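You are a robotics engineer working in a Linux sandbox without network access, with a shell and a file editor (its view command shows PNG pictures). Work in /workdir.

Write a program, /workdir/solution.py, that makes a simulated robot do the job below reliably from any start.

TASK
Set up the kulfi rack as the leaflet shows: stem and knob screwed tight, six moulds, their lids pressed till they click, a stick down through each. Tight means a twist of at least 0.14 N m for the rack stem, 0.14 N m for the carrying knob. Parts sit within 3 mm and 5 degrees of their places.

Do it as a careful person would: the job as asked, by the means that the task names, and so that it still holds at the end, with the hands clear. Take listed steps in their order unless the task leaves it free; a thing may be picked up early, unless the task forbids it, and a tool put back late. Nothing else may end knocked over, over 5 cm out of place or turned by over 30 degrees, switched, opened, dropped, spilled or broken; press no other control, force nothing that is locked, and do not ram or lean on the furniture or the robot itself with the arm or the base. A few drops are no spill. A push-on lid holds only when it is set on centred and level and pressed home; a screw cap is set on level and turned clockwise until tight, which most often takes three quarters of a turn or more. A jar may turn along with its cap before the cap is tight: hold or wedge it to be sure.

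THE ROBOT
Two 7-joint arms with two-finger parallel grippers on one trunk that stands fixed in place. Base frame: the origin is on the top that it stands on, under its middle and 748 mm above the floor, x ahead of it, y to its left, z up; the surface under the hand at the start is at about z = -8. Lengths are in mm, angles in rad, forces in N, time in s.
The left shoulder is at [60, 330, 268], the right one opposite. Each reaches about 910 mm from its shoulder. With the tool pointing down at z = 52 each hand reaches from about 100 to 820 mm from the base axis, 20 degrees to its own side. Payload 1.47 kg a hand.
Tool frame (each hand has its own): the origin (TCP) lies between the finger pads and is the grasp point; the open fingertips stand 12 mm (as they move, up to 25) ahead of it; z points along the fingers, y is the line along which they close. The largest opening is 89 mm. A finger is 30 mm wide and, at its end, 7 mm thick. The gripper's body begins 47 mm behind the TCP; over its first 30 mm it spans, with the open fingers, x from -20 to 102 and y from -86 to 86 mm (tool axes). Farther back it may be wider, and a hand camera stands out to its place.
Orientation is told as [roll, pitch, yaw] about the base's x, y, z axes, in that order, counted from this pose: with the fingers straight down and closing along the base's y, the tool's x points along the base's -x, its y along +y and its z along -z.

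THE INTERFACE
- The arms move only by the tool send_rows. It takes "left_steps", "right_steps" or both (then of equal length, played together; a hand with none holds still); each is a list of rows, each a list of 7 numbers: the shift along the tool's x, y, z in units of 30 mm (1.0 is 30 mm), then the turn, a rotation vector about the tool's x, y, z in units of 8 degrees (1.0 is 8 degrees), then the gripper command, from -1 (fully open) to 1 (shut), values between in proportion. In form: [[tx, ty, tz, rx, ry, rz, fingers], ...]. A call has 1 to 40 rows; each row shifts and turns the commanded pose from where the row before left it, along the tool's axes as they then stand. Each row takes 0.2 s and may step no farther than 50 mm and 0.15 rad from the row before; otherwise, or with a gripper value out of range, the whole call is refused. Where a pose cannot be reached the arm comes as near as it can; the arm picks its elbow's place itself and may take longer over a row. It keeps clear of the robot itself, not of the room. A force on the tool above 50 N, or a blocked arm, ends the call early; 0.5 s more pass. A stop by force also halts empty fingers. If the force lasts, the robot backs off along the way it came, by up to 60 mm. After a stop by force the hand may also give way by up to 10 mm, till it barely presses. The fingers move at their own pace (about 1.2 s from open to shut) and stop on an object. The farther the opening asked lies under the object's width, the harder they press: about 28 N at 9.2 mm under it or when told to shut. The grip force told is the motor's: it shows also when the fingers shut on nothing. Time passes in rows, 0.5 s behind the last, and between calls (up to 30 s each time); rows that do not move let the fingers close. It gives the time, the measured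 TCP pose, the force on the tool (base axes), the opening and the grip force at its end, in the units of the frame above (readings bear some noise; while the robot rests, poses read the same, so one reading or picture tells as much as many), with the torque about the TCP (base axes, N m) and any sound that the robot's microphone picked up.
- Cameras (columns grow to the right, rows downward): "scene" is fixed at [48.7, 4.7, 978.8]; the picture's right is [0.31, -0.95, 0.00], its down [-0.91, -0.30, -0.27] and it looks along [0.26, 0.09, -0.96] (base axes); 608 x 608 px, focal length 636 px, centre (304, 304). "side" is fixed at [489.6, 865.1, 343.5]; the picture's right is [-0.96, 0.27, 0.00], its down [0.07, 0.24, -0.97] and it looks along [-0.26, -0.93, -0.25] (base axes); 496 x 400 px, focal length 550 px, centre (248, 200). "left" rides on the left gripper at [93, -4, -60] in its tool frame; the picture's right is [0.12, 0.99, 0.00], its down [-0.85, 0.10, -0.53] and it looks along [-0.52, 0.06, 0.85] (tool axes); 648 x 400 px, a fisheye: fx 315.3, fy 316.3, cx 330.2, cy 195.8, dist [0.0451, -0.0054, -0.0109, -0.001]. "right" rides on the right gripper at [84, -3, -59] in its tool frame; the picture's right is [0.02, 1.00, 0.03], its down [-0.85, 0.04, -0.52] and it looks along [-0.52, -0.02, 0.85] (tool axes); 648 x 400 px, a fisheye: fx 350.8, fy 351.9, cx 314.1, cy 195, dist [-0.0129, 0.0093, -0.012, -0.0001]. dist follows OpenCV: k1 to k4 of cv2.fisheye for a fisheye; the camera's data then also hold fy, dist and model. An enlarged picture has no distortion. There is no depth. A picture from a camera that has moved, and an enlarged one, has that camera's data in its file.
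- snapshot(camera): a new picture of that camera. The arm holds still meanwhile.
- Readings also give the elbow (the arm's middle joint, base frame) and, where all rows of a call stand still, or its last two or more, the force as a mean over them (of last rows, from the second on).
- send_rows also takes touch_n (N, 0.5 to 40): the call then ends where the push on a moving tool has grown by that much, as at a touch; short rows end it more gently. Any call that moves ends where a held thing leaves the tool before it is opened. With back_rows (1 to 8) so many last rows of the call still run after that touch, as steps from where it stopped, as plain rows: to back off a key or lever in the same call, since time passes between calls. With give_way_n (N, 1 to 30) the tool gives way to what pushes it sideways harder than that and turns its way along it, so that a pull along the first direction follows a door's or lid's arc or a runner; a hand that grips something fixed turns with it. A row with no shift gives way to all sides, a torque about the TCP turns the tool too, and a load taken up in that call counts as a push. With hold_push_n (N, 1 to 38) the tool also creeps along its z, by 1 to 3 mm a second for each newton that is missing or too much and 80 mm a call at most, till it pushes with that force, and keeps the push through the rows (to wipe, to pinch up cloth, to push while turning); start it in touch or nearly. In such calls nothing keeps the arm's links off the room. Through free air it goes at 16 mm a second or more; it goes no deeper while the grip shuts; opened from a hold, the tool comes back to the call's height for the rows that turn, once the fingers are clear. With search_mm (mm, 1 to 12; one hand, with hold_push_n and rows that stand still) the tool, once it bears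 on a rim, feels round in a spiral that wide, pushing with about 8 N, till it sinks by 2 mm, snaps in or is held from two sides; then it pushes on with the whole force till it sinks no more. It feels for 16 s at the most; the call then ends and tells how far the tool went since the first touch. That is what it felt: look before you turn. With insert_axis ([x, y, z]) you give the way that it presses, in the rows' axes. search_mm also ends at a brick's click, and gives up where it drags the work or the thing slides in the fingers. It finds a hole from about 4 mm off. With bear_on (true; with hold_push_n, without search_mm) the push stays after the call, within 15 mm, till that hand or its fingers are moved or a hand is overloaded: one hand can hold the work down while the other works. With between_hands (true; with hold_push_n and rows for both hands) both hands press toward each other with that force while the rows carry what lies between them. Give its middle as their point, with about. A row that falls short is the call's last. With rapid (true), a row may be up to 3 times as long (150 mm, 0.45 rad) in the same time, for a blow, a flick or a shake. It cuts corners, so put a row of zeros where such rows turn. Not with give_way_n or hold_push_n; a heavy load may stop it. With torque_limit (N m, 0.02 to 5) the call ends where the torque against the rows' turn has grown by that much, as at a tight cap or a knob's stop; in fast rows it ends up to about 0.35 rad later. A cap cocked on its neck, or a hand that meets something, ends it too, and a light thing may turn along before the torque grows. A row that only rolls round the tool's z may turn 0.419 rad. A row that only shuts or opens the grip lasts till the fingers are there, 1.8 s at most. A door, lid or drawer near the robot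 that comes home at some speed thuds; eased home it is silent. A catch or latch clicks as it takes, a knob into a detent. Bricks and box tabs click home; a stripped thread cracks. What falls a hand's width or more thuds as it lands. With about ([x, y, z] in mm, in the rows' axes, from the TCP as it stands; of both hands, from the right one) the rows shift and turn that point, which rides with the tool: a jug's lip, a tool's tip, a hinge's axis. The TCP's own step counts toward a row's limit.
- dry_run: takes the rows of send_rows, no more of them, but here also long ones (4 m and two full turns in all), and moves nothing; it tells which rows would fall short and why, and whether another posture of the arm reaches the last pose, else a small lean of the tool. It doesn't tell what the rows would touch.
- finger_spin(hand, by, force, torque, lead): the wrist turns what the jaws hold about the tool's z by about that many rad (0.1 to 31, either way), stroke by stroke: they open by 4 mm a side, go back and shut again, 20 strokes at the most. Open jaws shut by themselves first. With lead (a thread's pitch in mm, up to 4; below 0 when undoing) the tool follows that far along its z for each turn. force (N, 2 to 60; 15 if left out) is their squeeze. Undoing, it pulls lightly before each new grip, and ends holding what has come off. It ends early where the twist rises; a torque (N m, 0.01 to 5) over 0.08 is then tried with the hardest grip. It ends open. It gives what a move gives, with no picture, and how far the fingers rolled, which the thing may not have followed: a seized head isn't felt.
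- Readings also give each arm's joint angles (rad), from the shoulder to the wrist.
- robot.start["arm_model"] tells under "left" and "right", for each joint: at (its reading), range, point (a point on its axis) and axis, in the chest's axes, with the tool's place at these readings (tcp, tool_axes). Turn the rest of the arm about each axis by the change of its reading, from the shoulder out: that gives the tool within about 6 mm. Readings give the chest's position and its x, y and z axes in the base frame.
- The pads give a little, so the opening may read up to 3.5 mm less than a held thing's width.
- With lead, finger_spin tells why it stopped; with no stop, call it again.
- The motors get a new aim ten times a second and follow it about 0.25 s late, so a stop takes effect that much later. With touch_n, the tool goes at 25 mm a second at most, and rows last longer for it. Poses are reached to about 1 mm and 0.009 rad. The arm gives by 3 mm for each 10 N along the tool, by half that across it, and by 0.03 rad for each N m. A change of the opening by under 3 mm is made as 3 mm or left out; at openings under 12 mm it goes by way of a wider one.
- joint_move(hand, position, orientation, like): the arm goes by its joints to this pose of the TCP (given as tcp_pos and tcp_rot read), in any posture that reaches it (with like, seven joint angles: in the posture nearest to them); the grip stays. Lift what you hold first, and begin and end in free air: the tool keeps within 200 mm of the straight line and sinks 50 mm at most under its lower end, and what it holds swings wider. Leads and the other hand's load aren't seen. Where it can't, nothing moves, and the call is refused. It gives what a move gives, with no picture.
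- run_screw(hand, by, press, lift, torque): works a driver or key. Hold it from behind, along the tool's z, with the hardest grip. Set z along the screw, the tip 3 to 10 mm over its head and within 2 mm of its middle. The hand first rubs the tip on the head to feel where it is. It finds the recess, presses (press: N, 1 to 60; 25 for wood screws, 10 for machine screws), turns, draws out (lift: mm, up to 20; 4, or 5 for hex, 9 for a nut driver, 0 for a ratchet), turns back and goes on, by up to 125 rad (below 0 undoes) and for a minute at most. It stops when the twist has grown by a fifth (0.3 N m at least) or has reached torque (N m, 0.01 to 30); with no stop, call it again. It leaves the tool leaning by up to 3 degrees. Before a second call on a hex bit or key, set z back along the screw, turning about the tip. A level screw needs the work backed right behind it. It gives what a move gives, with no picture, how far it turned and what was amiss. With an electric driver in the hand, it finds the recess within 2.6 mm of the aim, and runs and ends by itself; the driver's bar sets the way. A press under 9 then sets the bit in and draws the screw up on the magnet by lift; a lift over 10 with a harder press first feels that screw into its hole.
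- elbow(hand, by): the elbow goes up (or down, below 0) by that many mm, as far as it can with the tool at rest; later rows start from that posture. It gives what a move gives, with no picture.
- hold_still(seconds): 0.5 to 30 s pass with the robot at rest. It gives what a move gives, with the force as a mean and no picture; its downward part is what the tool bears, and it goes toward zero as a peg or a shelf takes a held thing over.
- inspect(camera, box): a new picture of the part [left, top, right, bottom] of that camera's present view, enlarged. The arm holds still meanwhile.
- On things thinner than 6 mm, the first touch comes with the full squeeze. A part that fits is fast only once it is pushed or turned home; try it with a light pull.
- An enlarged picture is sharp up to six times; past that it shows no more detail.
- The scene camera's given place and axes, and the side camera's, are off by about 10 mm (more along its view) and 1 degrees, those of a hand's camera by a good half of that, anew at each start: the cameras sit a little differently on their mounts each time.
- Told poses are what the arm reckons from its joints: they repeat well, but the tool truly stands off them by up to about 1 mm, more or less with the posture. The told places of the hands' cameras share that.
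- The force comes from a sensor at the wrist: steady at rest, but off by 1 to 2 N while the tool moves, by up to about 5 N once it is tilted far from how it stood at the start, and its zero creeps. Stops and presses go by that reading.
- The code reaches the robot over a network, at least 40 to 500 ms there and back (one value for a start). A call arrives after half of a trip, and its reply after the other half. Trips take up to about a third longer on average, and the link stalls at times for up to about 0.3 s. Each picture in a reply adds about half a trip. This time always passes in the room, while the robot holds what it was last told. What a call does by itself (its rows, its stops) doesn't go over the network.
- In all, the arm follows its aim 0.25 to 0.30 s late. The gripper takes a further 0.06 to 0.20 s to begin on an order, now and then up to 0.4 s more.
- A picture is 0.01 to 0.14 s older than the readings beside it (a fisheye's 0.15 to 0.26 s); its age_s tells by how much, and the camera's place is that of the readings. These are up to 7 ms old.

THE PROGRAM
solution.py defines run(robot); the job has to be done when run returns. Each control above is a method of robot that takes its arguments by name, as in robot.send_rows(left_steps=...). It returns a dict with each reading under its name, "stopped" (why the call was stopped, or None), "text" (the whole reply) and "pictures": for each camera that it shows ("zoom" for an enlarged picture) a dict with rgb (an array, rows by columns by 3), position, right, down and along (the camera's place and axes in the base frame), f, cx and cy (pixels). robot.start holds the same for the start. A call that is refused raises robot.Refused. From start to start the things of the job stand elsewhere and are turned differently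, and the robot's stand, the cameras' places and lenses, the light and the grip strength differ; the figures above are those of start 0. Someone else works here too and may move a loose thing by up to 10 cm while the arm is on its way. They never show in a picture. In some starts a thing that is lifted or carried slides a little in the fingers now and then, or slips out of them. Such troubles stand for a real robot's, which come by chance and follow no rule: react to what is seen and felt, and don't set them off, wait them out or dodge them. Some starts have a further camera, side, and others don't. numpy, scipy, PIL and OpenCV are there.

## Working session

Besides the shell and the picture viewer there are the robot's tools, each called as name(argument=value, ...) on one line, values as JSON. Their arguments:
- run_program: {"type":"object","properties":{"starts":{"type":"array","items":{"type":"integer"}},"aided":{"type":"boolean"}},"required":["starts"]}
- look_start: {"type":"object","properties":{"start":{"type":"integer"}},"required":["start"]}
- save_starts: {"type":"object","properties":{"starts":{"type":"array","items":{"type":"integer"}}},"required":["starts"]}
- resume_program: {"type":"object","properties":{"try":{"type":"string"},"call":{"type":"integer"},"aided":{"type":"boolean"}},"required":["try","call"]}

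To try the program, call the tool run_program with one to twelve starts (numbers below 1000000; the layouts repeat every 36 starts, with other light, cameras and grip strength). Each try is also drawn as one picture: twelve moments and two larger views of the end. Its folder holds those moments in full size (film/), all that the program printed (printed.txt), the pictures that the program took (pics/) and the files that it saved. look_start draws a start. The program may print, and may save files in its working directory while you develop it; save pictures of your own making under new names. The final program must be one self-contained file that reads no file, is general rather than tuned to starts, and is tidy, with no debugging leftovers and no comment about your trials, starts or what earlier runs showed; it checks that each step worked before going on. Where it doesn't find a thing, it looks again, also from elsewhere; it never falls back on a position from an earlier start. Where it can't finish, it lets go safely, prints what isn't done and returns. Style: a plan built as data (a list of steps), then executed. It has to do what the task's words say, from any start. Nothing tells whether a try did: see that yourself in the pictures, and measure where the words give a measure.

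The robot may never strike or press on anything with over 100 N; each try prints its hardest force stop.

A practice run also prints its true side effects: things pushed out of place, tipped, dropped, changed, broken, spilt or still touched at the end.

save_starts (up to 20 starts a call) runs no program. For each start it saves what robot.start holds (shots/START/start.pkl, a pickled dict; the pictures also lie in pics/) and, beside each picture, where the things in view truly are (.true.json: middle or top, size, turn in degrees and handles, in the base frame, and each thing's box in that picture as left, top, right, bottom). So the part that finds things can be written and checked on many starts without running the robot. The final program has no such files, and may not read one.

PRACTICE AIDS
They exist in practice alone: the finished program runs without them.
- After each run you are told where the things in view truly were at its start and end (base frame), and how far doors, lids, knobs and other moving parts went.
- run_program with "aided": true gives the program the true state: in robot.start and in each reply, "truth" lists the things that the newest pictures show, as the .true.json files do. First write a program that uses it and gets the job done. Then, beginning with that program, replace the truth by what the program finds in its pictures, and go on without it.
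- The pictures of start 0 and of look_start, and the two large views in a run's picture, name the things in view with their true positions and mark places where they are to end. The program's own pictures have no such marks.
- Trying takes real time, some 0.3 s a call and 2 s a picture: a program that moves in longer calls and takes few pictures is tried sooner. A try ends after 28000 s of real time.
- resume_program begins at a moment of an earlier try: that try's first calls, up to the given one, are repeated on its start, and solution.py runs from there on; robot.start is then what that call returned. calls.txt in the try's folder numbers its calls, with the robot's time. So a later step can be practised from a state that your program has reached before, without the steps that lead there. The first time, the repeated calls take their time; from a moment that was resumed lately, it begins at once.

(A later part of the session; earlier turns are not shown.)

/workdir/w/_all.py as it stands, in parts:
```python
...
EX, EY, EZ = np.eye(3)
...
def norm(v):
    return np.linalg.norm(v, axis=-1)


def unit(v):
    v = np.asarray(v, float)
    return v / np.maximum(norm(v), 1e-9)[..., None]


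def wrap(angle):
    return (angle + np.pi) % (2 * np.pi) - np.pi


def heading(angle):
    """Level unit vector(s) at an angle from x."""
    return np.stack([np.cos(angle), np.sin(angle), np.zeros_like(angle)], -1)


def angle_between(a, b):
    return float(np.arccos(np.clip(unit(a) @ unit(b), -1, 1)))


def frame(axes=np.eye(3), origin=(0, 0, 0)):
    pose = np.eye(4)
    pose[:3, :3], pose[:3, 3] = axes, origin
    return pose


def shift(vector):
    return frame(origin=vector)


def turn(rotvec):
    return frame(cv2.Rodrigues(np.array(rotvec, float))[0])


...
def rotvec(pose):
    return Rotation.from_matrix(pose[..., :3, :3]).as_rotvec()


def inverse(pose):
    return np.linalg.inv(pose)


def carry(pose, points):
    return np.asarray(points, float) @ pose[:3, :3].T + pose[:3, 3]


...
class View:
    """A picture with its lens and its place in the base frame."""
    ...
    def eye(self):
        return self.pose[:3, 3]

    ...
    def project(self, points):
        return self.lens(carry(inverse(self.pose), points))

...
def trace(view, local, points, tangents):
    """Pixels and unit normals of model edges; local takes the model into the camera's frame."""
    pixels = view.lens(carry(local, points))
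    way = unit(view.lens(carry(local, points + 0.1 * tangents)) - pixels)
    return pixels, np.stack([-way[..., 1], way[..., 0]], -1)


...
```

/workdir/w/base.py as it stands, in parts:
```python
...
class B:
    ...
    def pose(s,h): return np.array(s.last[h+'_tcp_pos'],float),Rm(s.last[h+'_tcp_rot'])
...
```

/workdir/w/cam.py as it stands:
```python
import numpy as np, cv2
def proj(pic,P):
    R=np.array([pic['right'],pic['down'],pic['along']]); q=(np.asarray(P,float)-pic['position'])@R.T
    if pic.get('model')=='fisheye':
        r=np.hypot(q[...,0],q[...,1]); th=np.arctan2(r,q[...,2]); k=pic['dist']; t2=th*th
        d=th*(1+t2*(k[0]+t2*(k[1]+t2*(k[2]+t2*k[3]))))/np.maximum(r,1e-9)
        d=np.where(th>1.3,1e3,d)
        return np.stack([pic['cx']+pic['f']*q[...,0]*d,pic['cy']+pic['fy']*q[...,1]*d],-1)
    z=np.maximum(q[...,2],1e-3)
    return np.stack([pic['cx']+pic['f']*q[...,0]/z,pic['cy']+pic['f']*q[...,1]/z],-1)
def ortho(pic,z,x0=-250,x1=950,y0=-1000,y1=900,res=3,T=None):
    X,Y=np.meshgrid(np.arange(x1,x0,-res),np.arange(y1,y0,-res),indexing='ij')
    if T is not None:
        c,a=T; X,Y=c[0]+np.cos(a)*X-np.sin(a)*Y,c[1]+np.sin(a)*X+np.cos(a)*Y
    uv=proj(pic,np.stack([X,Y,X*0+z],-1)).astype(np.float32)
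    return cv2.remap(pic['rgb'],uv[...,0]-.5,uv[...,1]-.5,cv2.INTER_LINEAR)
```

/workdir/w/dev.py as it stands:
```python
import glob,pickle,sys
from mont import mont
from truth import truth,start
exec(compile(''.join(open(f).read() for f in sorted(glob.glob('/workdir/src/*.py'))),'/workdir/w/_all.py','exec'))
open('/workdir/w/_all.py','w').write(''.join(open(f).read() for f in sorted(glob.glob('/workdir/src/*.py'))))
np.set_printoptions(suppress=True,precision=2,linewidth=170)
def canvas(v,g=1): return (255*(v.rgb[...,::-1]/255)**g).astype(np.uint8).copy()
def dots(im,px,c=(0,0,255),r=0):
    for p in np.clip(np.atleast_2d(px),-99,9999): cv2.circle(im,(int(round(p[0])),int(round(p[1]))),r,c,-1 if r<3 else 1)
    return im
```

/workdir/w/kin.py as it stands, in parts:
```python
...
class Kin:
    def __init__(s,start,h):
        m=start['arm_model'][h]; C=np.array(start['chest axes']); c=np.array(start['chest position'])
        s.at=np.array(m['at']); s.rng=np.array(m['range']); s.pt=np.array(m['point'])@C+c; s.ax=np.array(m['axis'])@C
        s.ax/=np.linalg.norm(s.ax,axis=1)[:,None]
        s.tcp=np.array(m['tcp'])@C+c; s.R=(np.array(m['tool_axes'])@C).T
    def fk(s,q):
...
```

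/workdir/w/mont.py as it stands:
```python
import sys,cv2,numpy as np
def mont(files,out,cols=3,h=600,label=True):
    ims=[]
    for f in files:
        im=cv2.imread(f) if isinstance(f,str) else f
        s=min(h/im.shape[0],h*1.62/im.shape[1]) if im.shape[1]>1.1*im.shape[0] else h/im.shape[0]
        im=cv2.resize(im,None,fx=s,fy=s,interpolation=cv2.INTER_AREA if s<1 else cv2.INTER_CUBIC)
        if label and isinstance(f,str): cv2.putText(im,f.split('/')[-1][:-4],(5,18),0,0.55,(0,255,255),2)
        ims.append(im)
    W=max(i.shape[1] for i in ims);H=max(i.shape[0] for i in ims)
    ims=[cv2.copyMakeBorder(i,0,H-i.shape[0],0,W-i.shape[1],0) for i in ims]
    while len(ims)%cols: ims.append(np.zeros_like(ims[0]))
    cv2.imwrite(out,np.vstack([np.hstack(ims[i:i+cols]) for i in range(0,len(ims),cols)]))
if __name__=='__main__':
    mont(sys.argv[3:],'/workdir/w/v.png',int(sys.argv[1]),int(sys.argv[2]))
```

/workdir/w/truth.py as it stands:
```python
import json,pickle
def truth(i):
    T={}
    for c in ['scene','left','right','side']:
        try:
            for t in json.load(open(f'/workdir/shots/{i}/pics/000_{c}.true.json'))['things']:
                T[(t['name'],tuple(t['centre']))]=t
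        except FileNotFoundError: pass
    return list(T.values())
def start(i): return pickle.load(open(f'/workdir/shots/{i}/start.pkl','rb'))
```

```bash
cd /workdir/src; cat > c_shapes.py <<'E'


# ---------------------------------------------------------------- the kit
# Sizes are in mm for a kit of scale 1; the scale is measured on the rack.

class Solid:
    """A box, or a cylinder about its z, given by its middle and half sizes."""

    def __init__(self, pose, half, cylinder=False):
        self.middle, self.into = pose[:3, 3], inverse(pose)
        self.half, self.cylinder = np.array(half, float), cylinder

    def distance(self, points):
        local = np.abs(carry(self.into, points))
        if self.cylinder:
            gap = np.stack([norm(local[..., :2]), local[..., 2]], -1) - self.half[1:]
        else:
            gap = local - self.half
        return norm(np.maximum(gap, 0)) + np.minimum(gap.max(-1), 0)


def post(pose, radius, low, high):
    return Solid(pose @ shift(EZ * (low + high) / 2), (radius, radius, (high - low) / 2), cylinder=True)


def box(pose, low, high):
    return Solid(pose @ shift(np.add(low, high) / 2), np.subtract(high, low) / 2)


def circle(radius, z):
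    angles = np.linspace(0, 2 * np.pi, int(np.clip(2.5 * radius, 24, 120)), endpoint=False)
    return radius * heading(angles) + z * EZ, heading(angles + np.pi / 2)


def line(begin, end, spacing=3.0):
    count = max(2, int(norm(np.subtract(end, begin)) / spacing))
    return np.linspace(begin, end, 2 * count + 1)[1::2], np.tile(unit(np.subtract(end, begin)), (count, 1))


def joined(curves):
    return tuple(np.concatenate(column) for column in zip(*curves))


SIGHT_STEPS = np.array([1, 2, 4, 7, 11, 16, 22, 30, 40, 52, 66, 82, 100, 125, 155])[:, None, None]


@dataclass(frozen=True)
class Shape:
    """A round part, told by (radius, height) pairs above its foot."""
    profile: tuple      # its outside, from foot to top
    marks: tuple        # circles within its end faces
    bulk: tuple         # (radius, low, high) of cylinders that contain it
    grip_height: float
    grip_width: float
    grip_depth: float   # how far the fingertips reach past the gripped place

    @property
    def height(self):
        return self.profile[-1][1]

    @property
    def radius(self):
        return max(radius for radius, _ in self.profile)

    def hides(self, points, eye):
        probes = points + SIGHT_STEPS * unit(eye - points)
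        radii, heights = np.array(self.profile).T
        return (norm(probes[..., :2]) < np.interp(probes[..., 2], heights, radii, 0, 0) - 0.05).any(0)

    def outline(self, eye):
        curves = [circle(*corner) for corner in self.profile]
        for (r0, z0), (r1, z1) in zip(self.profile, self.profile[1:]):
            if z1 - z0 < 5:
                continue
            graze = (r0 + (r1 - r0) * (eye[2] - z0) / (z1 - z0)) / max(norm(eye[:2]), 1e-6)
            for side in (-1, 1) if abs(graze) < 1 else ():
                out = heading(np.arctan2(eye[1], eye[0]) + side * np.arccos(graze))
                curves.append(line(r0 * out + z0 * EZ, r1 * out + z1 * EZ))
        points, tangents = joined(curves)
        seen = ~self.hides(points, eye)
        facing = [circle(r, z) for r, z in self.marks if (eye[2] > z + 10 if z > self.height / 2 else eye[2] < -10)]
        return joined([(points[seen], tangents[seen])] + facing)

    def solids(self, pose, scale):
        return [post(pose, *(scale * np.array(piece))) for piece in self.bulk]

    def hull(self):
        return np.concatenate([circle(*corner)[0][::3] for corner in self.profile])


SHAPES = {
    "stem": Shape(((9, 0), (9, 85), (13.1, 85.1), (13.1, 100), (3, 100.1), (3, 111), (2, 112)), (),
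                  ((9, 0, 85), (13, 85, 100), (3, 100, 112)), 92.5, 26, 12),
    "knob": Shape(((12, 0), (12, 16), (18, 16.1), (18, 28), (13, 33)), (),
                  ((12, 0, 16), (18, 16, 33)), 22, 36, 10),
    "mould": Shape(((16.5, 0), (22.5, 70), (22.5, 80)), ((20.1, 80),),
                   ((19.5, 0, 36), (22.5, 36, 80)), 75, 45, 12),
    "lid": Shape(((17, 0), (19.4, 6.9), (23.5, 7), (23.5, 16), (22.5, 17)), ((5, 17), (2.9, 14), (2.9, 0)),
                 ((19.4, 0, 7), (23.5, 7, 17)), 12, 47, 4.5),
    "stick": Shape(((1.3, 0), (2.3, 3), (2.3, 127), (1.3, 130)), (),
                   ((2.5, 0, 130),), 119, 4.6, 11),
}
SEATS = [turn(EZ * k * np.pi / 3) @ shift((64, 0, 0)) for k in range(6)]
PLATE_RADIUS, PLATE_TOP = 90, 5
RING_OUTER, RING_INNER, RING_TOP = 24, 21.3, 43
HUB = Shape(((11, 5), (11, 50), (3, 50.1), (3, 63), (2, 64)), (), ((11, 0, 50), (3, 50, 64)), 45, 22, 0)
FOOT_HEIGHT = {"stem": 50, "knob": 150, "mould": 5, "lid": 78, "stick": 8}
MAT_THICKNESS = 8


@dataclass(eq=False)
class Part:
    """A loose part; its pose is that of its foot, with z along its axis."""
    kind: str
    pose: np.ndarray

    @property
    def shape(self):
        return SHAPES[self.kind]

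    @property
    def tilt(self):
        return angle_between(self.pose[:3, 2], EZ)


@dataclass
class Rack:
    """The rack and the (kind, seat) pairs that are fitted to it; stem and knob have no seat."""
    pose: np.ndarray
    scale: float
    fitted: list = field(default_factory=list)

    @staticmethod
    def place(kind, seat):
        return (np.eye(4) if seat is None else SEATS[seat]) @ shift(EZ * FOOT_HEIGHT[kind])

    def goal(self, kind, seat):
        """Where a part's foot belongs, in the base frame."""
        place = self.place(kind, seat)
        return self.pose @ frame(place[:3, :3], place[:3, 3] * self.scale)

    def outline(self, eye):
        members = [(HUB, np.eye(4))] + [(SHAPES[kind], self.place(kind, seat))
                                        for kind, seat in self.fitted if kind != "stick"]
        pieces = [(np.eye(4), circle(PLATE_RADIUS, PLATE_TOP))]
        pieces += [(seat, circle(radius, RING_TOP)) for seat in SEATS for radius in (RING_OUTER, RING_INNER)]
        pieces += [(place, shape.outline(carry(inverse(place), eye))) for shape, place in members]
        points, tangents, owners = joined([(carry(place, p), t @ place[:3, :3].T, np.full(len(p), id(place)))
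                                           for place, (p, t) in pieces])
        seen = np.ones(len(points), bool)
        for shape, place in members:
            others, into = seen & (owners != id(place)), inverse(place)
            seen[others] = ~shape.hides(carry(into, points[others]), carry(into, eye))
        return points[seen], tangents[seen]

    def solids(self):
        solids = [post(self.pose, PLATE_RADIUS * self.scale, 0, RING_TOP * self.scale)]
        solids += HUB.solids(self.pose, self.scale)
        for kind, seat in self.fitted:
            solids += SHAPES[kind].solids(self.goal(kind, seat), self.scale)
        return solids
E
cat > d_arm.py <<'E'


# ---------------------------------------------------------------- arms

FULL_OPENING = 89.0
# Balls that cover an arm with its joints at zero: link, then x, y (inward), z from the shoulder, and radius.
ARM_BALLS = np.array([
    (1, 0, 0, -95, 52), (1, 0, 65, -50, 48), (1, 0, 75, 0, 52), (2, 0, 0, 0, 52), (2, 0, 0, 70, 52),
    (2, 0, 0, 140, 54), (3, 0, 0, 190, 52), (3, 25, -60, 240, 52), (3, 52, -80, 293, 56), (4, 52, 0, 293, 52),
    (4, -25, 0, 380, 52), (4, -25, 0, 450, 50), (5, -25, 0, 495, 46), (5, -25, -55, 535, 36),
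    (5, -25, -80, 580, 36), (5, -25, -70, 635, 50), (6, -25, 0, 635, 48), (6, -101, 0, 630, 46),
    (6, -101, 0, 690, 42), (6, -101, 0, 740, 40)], float)


def fingertip(opening):
    """How far the fingertips stand ahead of the TCP; the fingers swing on parallel links."""
    return np.sqrt(55.0 ** 2 - (opening / 2 - 9) ** 2) - 30


def hand_balls(opening, camera):
    """Balls (x, y, z, radius) in the tool frame that cover the gripper and its camera."""
    half, tip = opening / 2, fingertip(opening)
    finger = [(x, half + 3.5, tip - back, 4) for x in (-12, -6, 0, 6, 12) for back in (3.5, 10, 17, 24, 32)]
    finger += [(0, half + 7, tip - 14, 5), (0, half + 8, tip - 24, 6)]
    finger += [(x, half + out, tip - back, radius) for x in (-6, 6)
               for out, back, radius in ((8, 38, 10), (15, 50, 11), (27, 61, 11))]
    finger += [(0, 0.6 * half + 44, tip - 76, 14), (0, 0.3 * half + 38, -76, 16), (0, 28, -72, 28),
               (0, 24, -100, 32), (0, 16, -130, 36)]
    finger += [(-48, y, z, 11) for y in (0, 14, 24) for z in (-88, -99, -110)]
    body = [(0, 0, -70, 28), (0, 0, -100, 34), (0, 0, -135, 38), (*(camera + (7, 0, -12)), 21)]
    body += [(*(share * (camera + (0, 0, -25)) + (1 - share) * np.array([35, 0, -120])), 10)
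             for share in (0.2, 0.45, 0.7)]
    return np.vstack([finger, np.array(finger) * (1, -1, 1, 1), body])


class Arm:
    """Kinematics of one arm; all methods take many postures at once."""

    def __init__(self, start, hand):
        model = start["arm_model"][hand]
        chest = frame(np.array(start["chest axes"]).T, start["chest position"])
        self.side = 1 if hand == "right" else -1
        self.told_at = np.array(model["at"])
        self.low, self.high = np.array(model["range"]).T
        self.points = carry(chest, model["point"])
        self.axes = unit(np.array(model["axis"]) @ chest[:3, :3].T)
        self.shoulder = self.points[0]
        self.told_tool = chest @ frame(np.array(model["tool_axes"]).T, model["tcp"])
        self.twists = np.zeros((7, 4, 4))
        for twist, axis, point in zip(self.twists, self.axes, self.points):
            twist[:3, :3], twist[:3, 3] = np.cross(np.eye(3), axis), np.cross(point, axis)
        self.ball_links, self.ball_radii = ARM_BALLS[:, 0].astype(int), ARM_BALLS[:, 4]
        upright = np.c_[self.shoulder + ARM_BALLS[:, 1:4] * (1, self.side, 1), np.ones(len(ARM_BALLS))]
        self.ball_places = inverse(self.links(np.zeros(7))[self.ball_links - 1]) @ upright[..., None]

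    def links(self, q):
        angle = (q - self.told_at)[..., None, None]
        links = np.eye(4) + np.sin(angle) * self.twists + (1 - np.cos(angle)) * (self.twists @ self.twists)
        for k in range(1, 7):
            links[..., k, :, :] = links[..., k - 1, :, :] @ links[..., k, :, :]
        return links

    def tool(self, q):
        return self.links(q)[..., 6, :, :] @ self.told_tool

    def balls(self, q):
        return (self.links(q)[..., self.ball_links - 1, :, :] @ self.ball_places)[..., :3, 0]

    def leeway(self, q):
        """The least angle that is left to any joint."""
        return np.minimum(q - self.low, self.high - q).min(-1)

    def solve(self, goals, q, rounds):
        """Least-motion inverse kinematics from postures q; gives the postures and which of them arrived."""
        q = np.array(q, float)
        for _ in range(rounds):
            links = self.links(q)
            tool = links[:, 6] @ self.told_tool
            error = np.c_[(goals[:, :3, 3] - tool[:, :3, 3]) / 400,
                          0.5 * np.cross(tool[:, :3, :3], goals[:, :3, :3], axis=1).sum(2)]
            axes = (links[..., :3, :3] @ self.axes[..., None])[..., 0]
            points = (links[..., :3, :3] @ self.points[..., None])[..., 0] + links[..., :3, 3]
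            slopes = np.concatenate([np.cross(axes, tool[:, None, :3, 3] - points) / 400, axes], 2)
            damping = (1e-5 + 0.05 * norm(error) ** 2)[:, None, None] * np.eye(6)
            step = (slopes @ np.linalg.solve(slopes.transpose(0, 2, 1) @ slopes + damping, error[..., None]))[..., 0]
            q += step / np.maximum(1, np.abs(step).max(1, keepdims=True) / 0.5)
        offset = inverse(goals) @ self.tool(q)
        return q, (norm(offset[:, :3, 3]) < 1) & (np.trace(offset, axis1=1, axis2=2) > 3.999)

    def postures(self, goals, styles):
        """For each goal pose and each (elbow swing, forearm roll) style, a posture and whether it arrives."""
        goals = np.repeat(goals, len(styles), 0)
        swing, roll = np.tile(styles, (len(goals) // len(styles), 1)).T
        wrist = goals[:, :3, 3] - 250 * goals[:, :3, 2] - self.shoulder
        q = np.zeros((len(goals), 7))
        q[:, 0] = self.side * np.arctan2(wrist[:, 1], wrist[:, 0]) - swing
        q[:, 1] = np.interp(norm(wrist[:, :2]), (100, 400, 700), (-0.9, -0.3, 0.9))
        q[:, 2], q[:, 4], q[:, 5] = swing, roll, 1.1 * np.cos(roll)
        q[:, 3] = np.interp(norm(wrist), (150, 700), (2.8, 1.0))
        spin = inverse(self.tool(q)) @ goals
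        q[:, 6] = self.side * np.arctan2(spin[:, 1, 0] - spin[:, 0, 1], spin[:, 0, 0] + spin[:, 1, 1])
        q, arrived = self.solve(goals, q, 14)
        return np.where(np.arange(7) == 3, q, wrap(q)), arrived


def between(begin, end, shares):
    """Poses along the straight way from one pose to another."""
    poses = np.tile(begin, (len(shares), 1, 1))
    poses[:, :3, :3] @= Rotation.from_rotvec(np.outer(shares, rotvec(inverse(begin) @ end))).as_matrix()
    poses[:, :3, 3] += np.outer(shares, end[:3, 3] - begin[:3, 3])
    return poses


def gap_to_solids(centres, radii, solids, enough=60.0):
    """The least gap between each set of balls and the solids, up to enough."""
    gaps = np.full(centres.shape[:-2], enough)
    middles = centres.mean(-2)
    spans = (norm(centres - middles[..., None, :]) + radii).max(-1)
    for solid in solids:
        near = solid.distance(middles) - spans < gaps
        if near.any():
            gaps[near] = np.minimum(gaps[near], (solid.distance(centres[near]) - radii).min(-1))
    return gaps


def gap_to_balls(centres, radii, others, other_radii):
    squares = ((centres ** 2).sum(-1)[..., None] + (others ** 2).sum(-1)[..., None, :]
               - 2 * centres @ np.swapaxes(others, -1, -2))
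    return (np.sqrt(np.maximum(squares, 0)) - radii[:, None] - other_radii).min((-1, -2))


def placed(poses, balls):
    """The centres of tool-frame balls at each of the poses."""
    return np.swapaxes(poses[..., :3, :3] @ balls[:, :3].T + poses[..., :3, 3:], -1, -2)
E
cd ../w; cat > room.py <<'E'
from dev import *
from cam import ortho
# leaflet and mast geometry from several starts
def matframe(i):
    s=start(i); z=[t for t in truth(i) if t['name']=='carrying knob'][0]['foot_top_z'][0]
    o=ortho(s['pictures']['scene'],z,res=2).astype(float)
    m=cv2.morphologyEx(((o[...,1]>1.2*o[...,0])&(o[...,1]>1.1*o[...,2])&(o[...,1]>25)).astype(np.uint8),cv2.MORPH_OPEN,np.ones((5,5)))
    r,c=np.nonzero(m); (cx,cy),(w,h),a=cv2.minAreaRect(np.stack([950-2*r,900-2*c],1).astype(np.float32))
    if w>h: w,h,a=h,w,a-90
    return shift([cx,cy,z])@turn(EZ*np.radians((a+90)%180-90)),w,h
if __name__=='__main__':
  ims=[]
  for i,c in ((30,'scene'),(30,'side'),(22,'scene'),(22,'side'),(32,'scene'),(5,'side'),(15,'scene'),(15,'side')):
    M,w,h=matframe(i); v=View(start(i)['pictures'][c]); im=canvas(v)
    def poly(P,col): cv2.polylines(im,[v.project(P).astype(int)],True,col,1)
    poly(carry(M,[(205,-200,-8),(205,200,-8),(335,200,242),(335,-200,242)]),(0,0,255))
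    for z in (100,120): poly(np.array([(62,-25,z),(62,25,z),(-90,25,z),(-90,-25,z)]),(255,0,0))
    for z in (-8,50): poly(circle(55,z)[0],(255,0,0))
    for y in (330,-330):
        poly(np.array([(-20,y-80,0),(140,y-80,0),(140,y+80,0),(-20,y+80,0)]),(255,0,0)); poly(circle(65,10)[0]+(60,y,0),(255,0,0)); poly(circle(48,130)[0]+(60,y,0),(255,0,0))
    ims.append(im)
  mont(ims,'v.png',4,420)
E
python3 room.py
```

```text
(no output)
```

View /workdir/w/v.png

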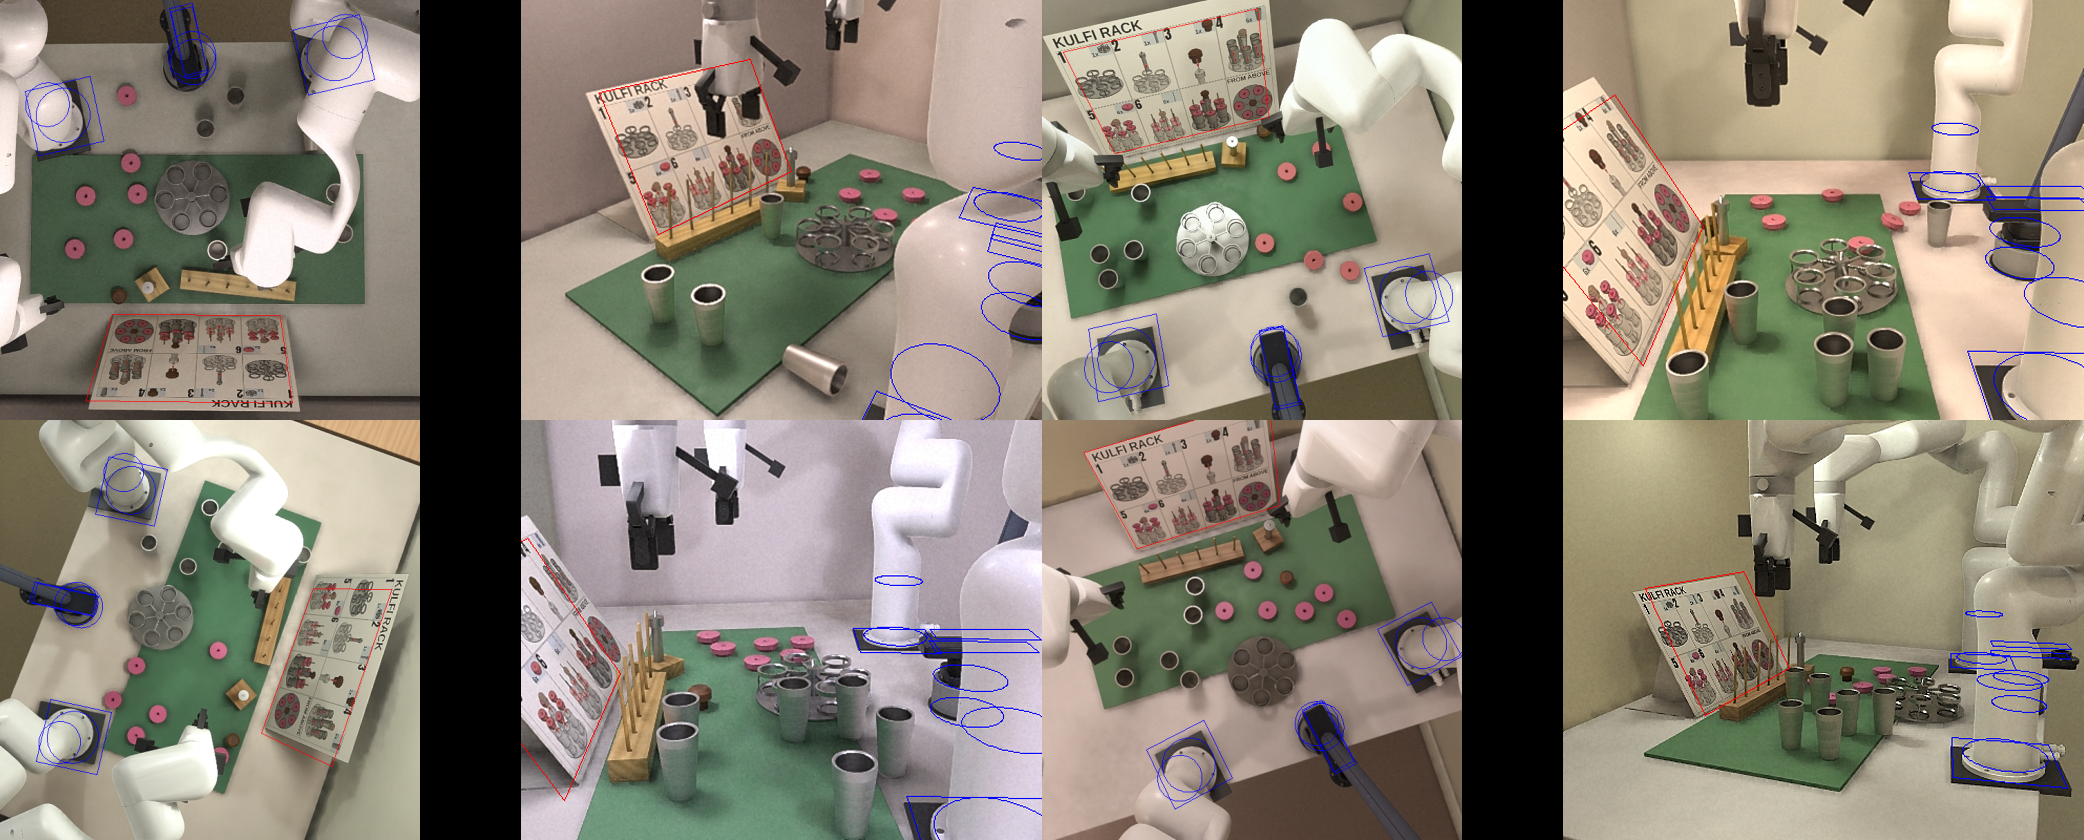

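```bash
cd /workdir; ls -la . src w; cat src/a_geom.py src/b_view.py
```

```text
.:
total 44
drwxr-xr-x  8 agent agent 4096 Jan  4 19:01 .
drwxr-xr-x 22 root  root  4096 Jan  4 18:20 ..
drwxr-xr-x  2 agent agent 4096 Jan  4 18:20 pics
drwxr-xr-x  7 agent agent 4096 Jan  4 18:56 runs
drwxr-xr-x 38 agent agent 4096 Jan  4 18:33 shots
-rw-r--r--  1 agent agent 8895 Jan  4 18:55 solution.py
drwxr-xr-x  2 agent agent 4096 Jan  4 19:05 src
drwxr-xr-x  3 agent agent 4096 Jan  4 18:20 start0
drwxr-xr-x  2 agent agent 4096 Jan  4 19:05 w

src:
total 36
drwxr-xr-x 2 agent agent 4096 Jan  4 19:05 .
drwxr-xr-x 8 agent agent 4096 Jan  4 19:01 ..
-rw-r--r-- 1 agent agent 1679 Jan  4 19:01 a_geom.py
-rw-r--r-- 1 agent agent 8103 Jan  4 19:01 b_view.py
-rw-r--r-- 1 agent agent 6623 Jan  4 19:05 c_shapes.py
-rw-r--r-- 1 agent agent 7101 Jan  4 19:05 d_arm.py

w:
total 23668
drwxr-xr-x 2 agent agent    4096 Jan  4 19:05 .
drwxr-xr-x 8 agent agent    4096 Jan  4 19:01 ..
-rw-r--r-- 1 agent agent   23506 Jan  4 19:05 _all.py
-rw-r--r-- 1 agent agent    1581 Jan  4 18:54 armfit.py
-rw-r--r-- 1 agent agent    3751 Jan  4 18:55 base.py
-rw-r--r-- 1 agent agent     634 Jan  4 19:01 cal.pkl
-rw-r--r-- 1 agent agent     668 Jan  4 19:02 cal2.pkl
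-rw-r--r-- 1 agent agent     668 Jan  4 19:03 cal3.pkl
-rw-r--r-- 1 agent agent     961 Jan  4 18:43 cam.py
-rw-r--r-- 1 agent agent     611 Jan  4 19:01 dev.py
-rw-r--r-- 1 agent agent    1004 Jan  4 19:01 hough.py
-rw-r--r-- 1 agent agent    1247 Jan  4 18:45 kin.py
-rw-r--r-- 1 agent agent 3325937 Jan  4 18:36 m0.png
-rw-r--r-- 1 agent agent 3459454 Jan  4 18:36 m1.png
-rw-r--r-- 1 agent agent 3359525 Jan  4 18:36 m2.png
-rw-r--r-- 1 agent agent 3275202 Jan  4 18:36 m3.png
-rw-r--r-- 1 agent agent 3497061 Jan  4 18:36 m4.png
-rw-r--r-- 1 agent agent 3276864 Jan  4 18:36 m5.png
-rw-r--r-- 1 agent agent    1126 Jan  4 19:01 meas.py
-rw-r--r-- 1 agent agent    1187 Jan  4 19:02 meas2.py
-rw-r--r-- 1 agent agent    1905 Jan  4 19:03 meas3.py
-rw-r--r-- 1 agent agent     875 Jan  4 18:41 mont.py
-rw-r--r-- 1 agent agent    1364 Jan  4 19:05 room.py
-rw-r--r-- 1 agent agent     391 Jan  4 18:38 truth.py
-rw-r--r-- 1 agent agent 2575327 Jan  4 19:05 v.png
-rw-r--r-- 1 agent agent 1358863 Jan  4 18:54 v2.png
import itertools
from dataclasses import dataclass, field

import cv2
import numpy as np
from scipy.spatial.transform import Rotation

# ---------------------------------------------------------------- geometry

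EX, EY, EZ = np.eye(3)
TOOL_ZERO = np.diag([-1.0, 1.0, -1.0])
HANDS = ("left", "right")


def norm(v):
    return np.linalg.norm(v, axis=-1)


def unit(v):
    v = np.asarray(v, float)
    return v / np.maximum(norm(v), 1e-9)[..., None]


def wrap(angle):
    return (angle + np.pi) % (2 * np.pi) - np.pi


def heading(angle):
    """Level unit vector(s) at an angle from x."""
    return np.stack([np.cos(angle), np.sin(angle), np.zeros_like(angle)], -1)


def angle_between(a, b):
    return float(np.arccos(np.clip(unit(a) @ unit(b), -1, 1)))


def frame(axes=np.eye(3), origin=(0, 0, 0)):
    pose = np.eye(4)
    pose[:3, :3], pose[:3, 3] = axes, origin
    return pose


def shift(vector):
    return frame(origin=vector)


def turn(rotvec):
    return frame(cv2.Rodrigues(np.array(rotvec, float))[0])


def nudge(x):
    """Pose from three shifts and a rotation vector."""
    return shift(x[:3]) @ turn(x[3:6])


def rotvec(pose):
    return Rotation.from_matrix(pose[..., :3, :3]).as_rotvec()


def inverse(pose):
    return np.linalg.inv(pose)


def carry(pose, points):
    return np.asarray(points, float) @ pose[:3, :3].T + pose[:3, 3]


def along(axis, origin):
    """The least turned frame whose z runs along an axis."""
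    hinge = np.cross(EZ, axis)
    hinge = unit(hinge) if norm(hinge) > 1e-9 else EX
    return shift(origin) @ turn(hinge * angle_between(EZ, axis))


def sized(pose, scale):
    return pose @ np.diag([scale, scale, scale, 1.0])


# ---------------------------------------------------------------- pictures

class View:
    """A picture with its lens and its place in the base frame."""

    def __init__(self, picture, correction=np.eye(4)):
        axes = np.array([picture["right"], picture["down"], picture["along"]], float).T
        self.told = frame(Rotation.from_matrix(axes).as_matrix(), picture["position"])
        self.pose = self.told @ correction
        self.rgb = np.asarray(picture["rgb"], np.float32)
        self.size = np.array(self.rgb.shape[1::-1])
        self.focal = np.array([picture["f"], picture.get("fy", picture["f"])], float)
        self.centre = np.array([picture["cx"], picture["cy"]], float) - 0.5
        self.fisheye = picture.get("model") == "fisheye"
        self.dist = np.array(picture.get("dist", np.zeros(4)), float)
        self.smooth = cv2.GaussianBlur(self.rgb, (0, 0), 1.0)

    @property
    def eye(self):
        return self.pose[:3, 3]

    def lens(self, local):
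        """Pixels of points given in the camera's own frame."""
        if self.fisheye:
            radius = np.maximum(norm(local[..., :2]), 1e-9)
            angle = np.arctan2(radius, local[..., 2])
            bend = np.polyval([*self.dist[::-1], 1.0], np.minimum(angle, 1.3) ** 2)
            flat = local[..., :2] * (angle * bend / radius)[..., None]
        else:
            flat = local[..., :2] / np.maximum(local[..., 2:], 1e-3)
        return self.centre + self.focal * flat

    def project(self, points):
        return self.lens(carry(inverse(self.pose), points))

    def rays(self, pixels):
        flat = (np.asarray(pixels, float) - self.centre) / self.focal
        depth = np.ones(flat.shape[:-1])
        if self.fisheye:
            angle = bent = np.maximum(norm(flat), 1e-9)
            for _ in range(6):
                angle = bent / np.polyval([*self.dist[::-1], 1.0], angle ** 2)
            depth = bent / np.tan(angle)
        return unit(np.concatenate([flat, depth[..., None]], -1)) @ self.pose[:3, :3].T

    def at_height(self, pixels, z):
        rays = self.rays(pixels)
        return self.eye + rays * ((z - self.eye[2]) / rays[..., 2])[..., None]

    def shows(self, pixels, border=4):
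        return np.all((pixels >= border) & (pixels < self.size - border), -1)

    def sample(self, pixels, image=None):
        """Colours at an array of pixels shaped (rows, columns, 2)."""
        image = self.smooth if image is None else image
        pixels = np.clip(pixels, -50, 5000).astype(np.float32)
        return cv2.remap(image, pixels, None, cv2.INTER_LINEAR, borderMode=cv2.BORDER_REPLICATE)


def edge_field(image, blur, floor=2.5):
    """Edge direction at each pixel as a doubled angle, fading out where edges are weak."""
    gx = cv2.Sobel(image, cv2.CV_32F, 1, 0, scale=1 / 8)
    gy = cv2.Sobel(image, cv2.CV_32F, 0, 1, scale=1 / 8)
    xx, yy, xy = (gx * gx).mean(2), (gy * gy).mean(2), (gx * gy).mean(2)
    energy = xx + yy
    level = cv2.dilate(energy, np.ones((3, 3))) + floor ** 2
    return cv2.GaussianBlur(np.dstack([xx - yy, 2 * xy]) / level[..., None], (0, 0), blur)


def doubled(normals):
    return np.stack([normals[..., 0] ** 2 - normals[..., 1] ** 2, 2 * normals[..., 0] * normals[..., 1]], -1)


def trace(view, local, points, tangents):
    """Pixels and unit normals of model edges; local takes the model into the camera's frame."""
    pixels = view.lens(carry(local, points))
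    way = unit(view.lens(carry(local, points + 0.1 * tangents)) - pixels)
    return pixels, np.stack([-way[..., 1], way[..., 0]], -1)


def best_slide(edges, pixels, normals, reach):
    """The shift in the picture that lays an outline best on an edge field, and its score."""
    reach = int(np.ceil(reach))
    low = np.floor(pixels.min(0)).astype(int)
    spot = np.round(pixels - low).astype(int)
    stamp = np.zeros((*(spot.max(0) + 1)[::-1], 2), np.float32)
    np.add.at(stamp, (spot[:, 1], spot[:, 0]), doubled(normals) / len(spot))
    window = cv2.warpAffine(edges, np.float32([[1, 0, reach - low[0]], [0, 1, reach - low[1]]]),
                            (stamp.shape[1] + 2 * reach, stamp.shape[0] + 2 * reach))
    _, score, _, where = cv2.minMaxLoc(cv2.matchTemplate(window, stamp, cv2.TM_CCORR))
    return np.array(where) - reach, score


def nearest_edges(view, pixels, normals, reach):
    """For each outline point, the offset along its normal to the likeliest edge, and a weight."""
    half = int(np.ceil(reach)) + 2
    steps = np.arange(-half, half + 1.0)
    line = pixels[:, None] + steps[:, None] * normals[:, None]
    side = 1.5 * np.stack([normals[:, 1], -normals[:, 0]], -1)[:, None]
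    before, middle, after = (view.sample(line + k * side) for k in (-1, 0, 1))
    mean = (before + middle + after) / 3
    across = norm(mean[:, 2:] - mean[:, :-2]) / 2
    askew = norm(after - before)[:, 2:-2] / 3
    left, peak, right = across[:, :-2], across[:, 1:-1], across[:, 2:]
    offsets = steps[2:-2] + np.clip(0.5 * (right - left) / np.maximum(2 * peak - left - right, 1e-6), -0.5, 0.5)
    is_edge = (peak >= left) & (peak > right) & (peak > 2.0) & (askew < 0.5 * peak)
    merit = is_edge * np.sqrt(peak) * np.exp(-2 * (offsets / reach) ** 2)
    pick = np.arange(len(pixels)), merit.argmax(1)
    return offsets[pick], is_edge[pick] * peak[pick] / (peak[pick] + 4.0)


def fit_edges(sights, spread, slide=0.0, reaches=(2.5, 1.8, 1.2, 0.8, 0.6, 0.6)):
    """Fit parameters so that model edges lie on picture edges.

    A sight is (view, outline, local): outline(eye) gives the model's visible edge points and tangents,
    local(x) takes the model into the camera's frame. spread is each parameter's expected size, slide how
    far (mm) each outline is first searched for. Gives x and, per sight, the share of edges that were met.
    """
    spread = np.asarray(spread, float)
    x = np.zeros(len(spread))
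    shares = [0.0] * len(sights)
    for reach in ((None,) if slide else ()) + tuple(reaches):
        matches = []
        for index, (view, outline, local) in enumerate(sights):
            pose = local(x)
            points, tangents = outline(inverse(pose)[:3, 3])
            pixels, normals = trace(view, pose, points, tangents)
            seen = view.shows(pixels)
            if seen.sum() < max(12, 0.25 * len(seen)):
                shares[index] = 0.0
                continue
            points, pixels, normals = points[seen], pixels[seen], normals[seen]
            per_mm = view.focal[0] / norm(carry(pose, points.mean(0)))
            if reach is None:
                edges = edge_field(view.smooth, max(1.0, 0.5 * per_mm))
                offsets = normals @ best_slide(edges, pixels, normals, slide * per_mm)[0]
                weights, tolerance = np.ones(len(points)), 3.0 * slide * per_mm
            else:
                offsets, weights = nearest_edges(view, pixels, normals, max(2.0, reach * per_mm))
                tolerance = max(0.5, 0.3 * reach * per_mm)
                shares[index] = float(np.mean((weights > 0) & (np.abs(offsets) < max(0.8, 0.35 * per_mm))))
            matches.append((view, local, points, pixels + offsets[:, None] * normals, normals, weights,
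                            np.full(len(points), tolerance)))
        if not matches:
            break

        def misses(values):
            return np.concatenate([np.sum((view.lens(carry(local(values), points)) - goals) * normals, 1)
                                   for view, local, points, goals, normals, _, _ in matches])

        weights, tolerance = (np.concatenate([match[k] for match in matches]) for k in (5, 6))
        miss = misses(x)
        slopes = np.array([(misses(x + 1e-3 * step) - miss) / 1e-3 for step in np.diag(spread)]).T
        change = np.zeros(len(x))
        for _ in range(6):
            trust = weights / (1 + ((miss + slopes @ change) / tolerance) ** 2) / 9.0
            change = -np.linalg.solve(slopes.T @ (slopes * trust[:, None]) + np.eye(len(x)),
                                      slopes.T @ (miss * trust) + x / spread)
        x = x + change * spread
    return x, shares
```

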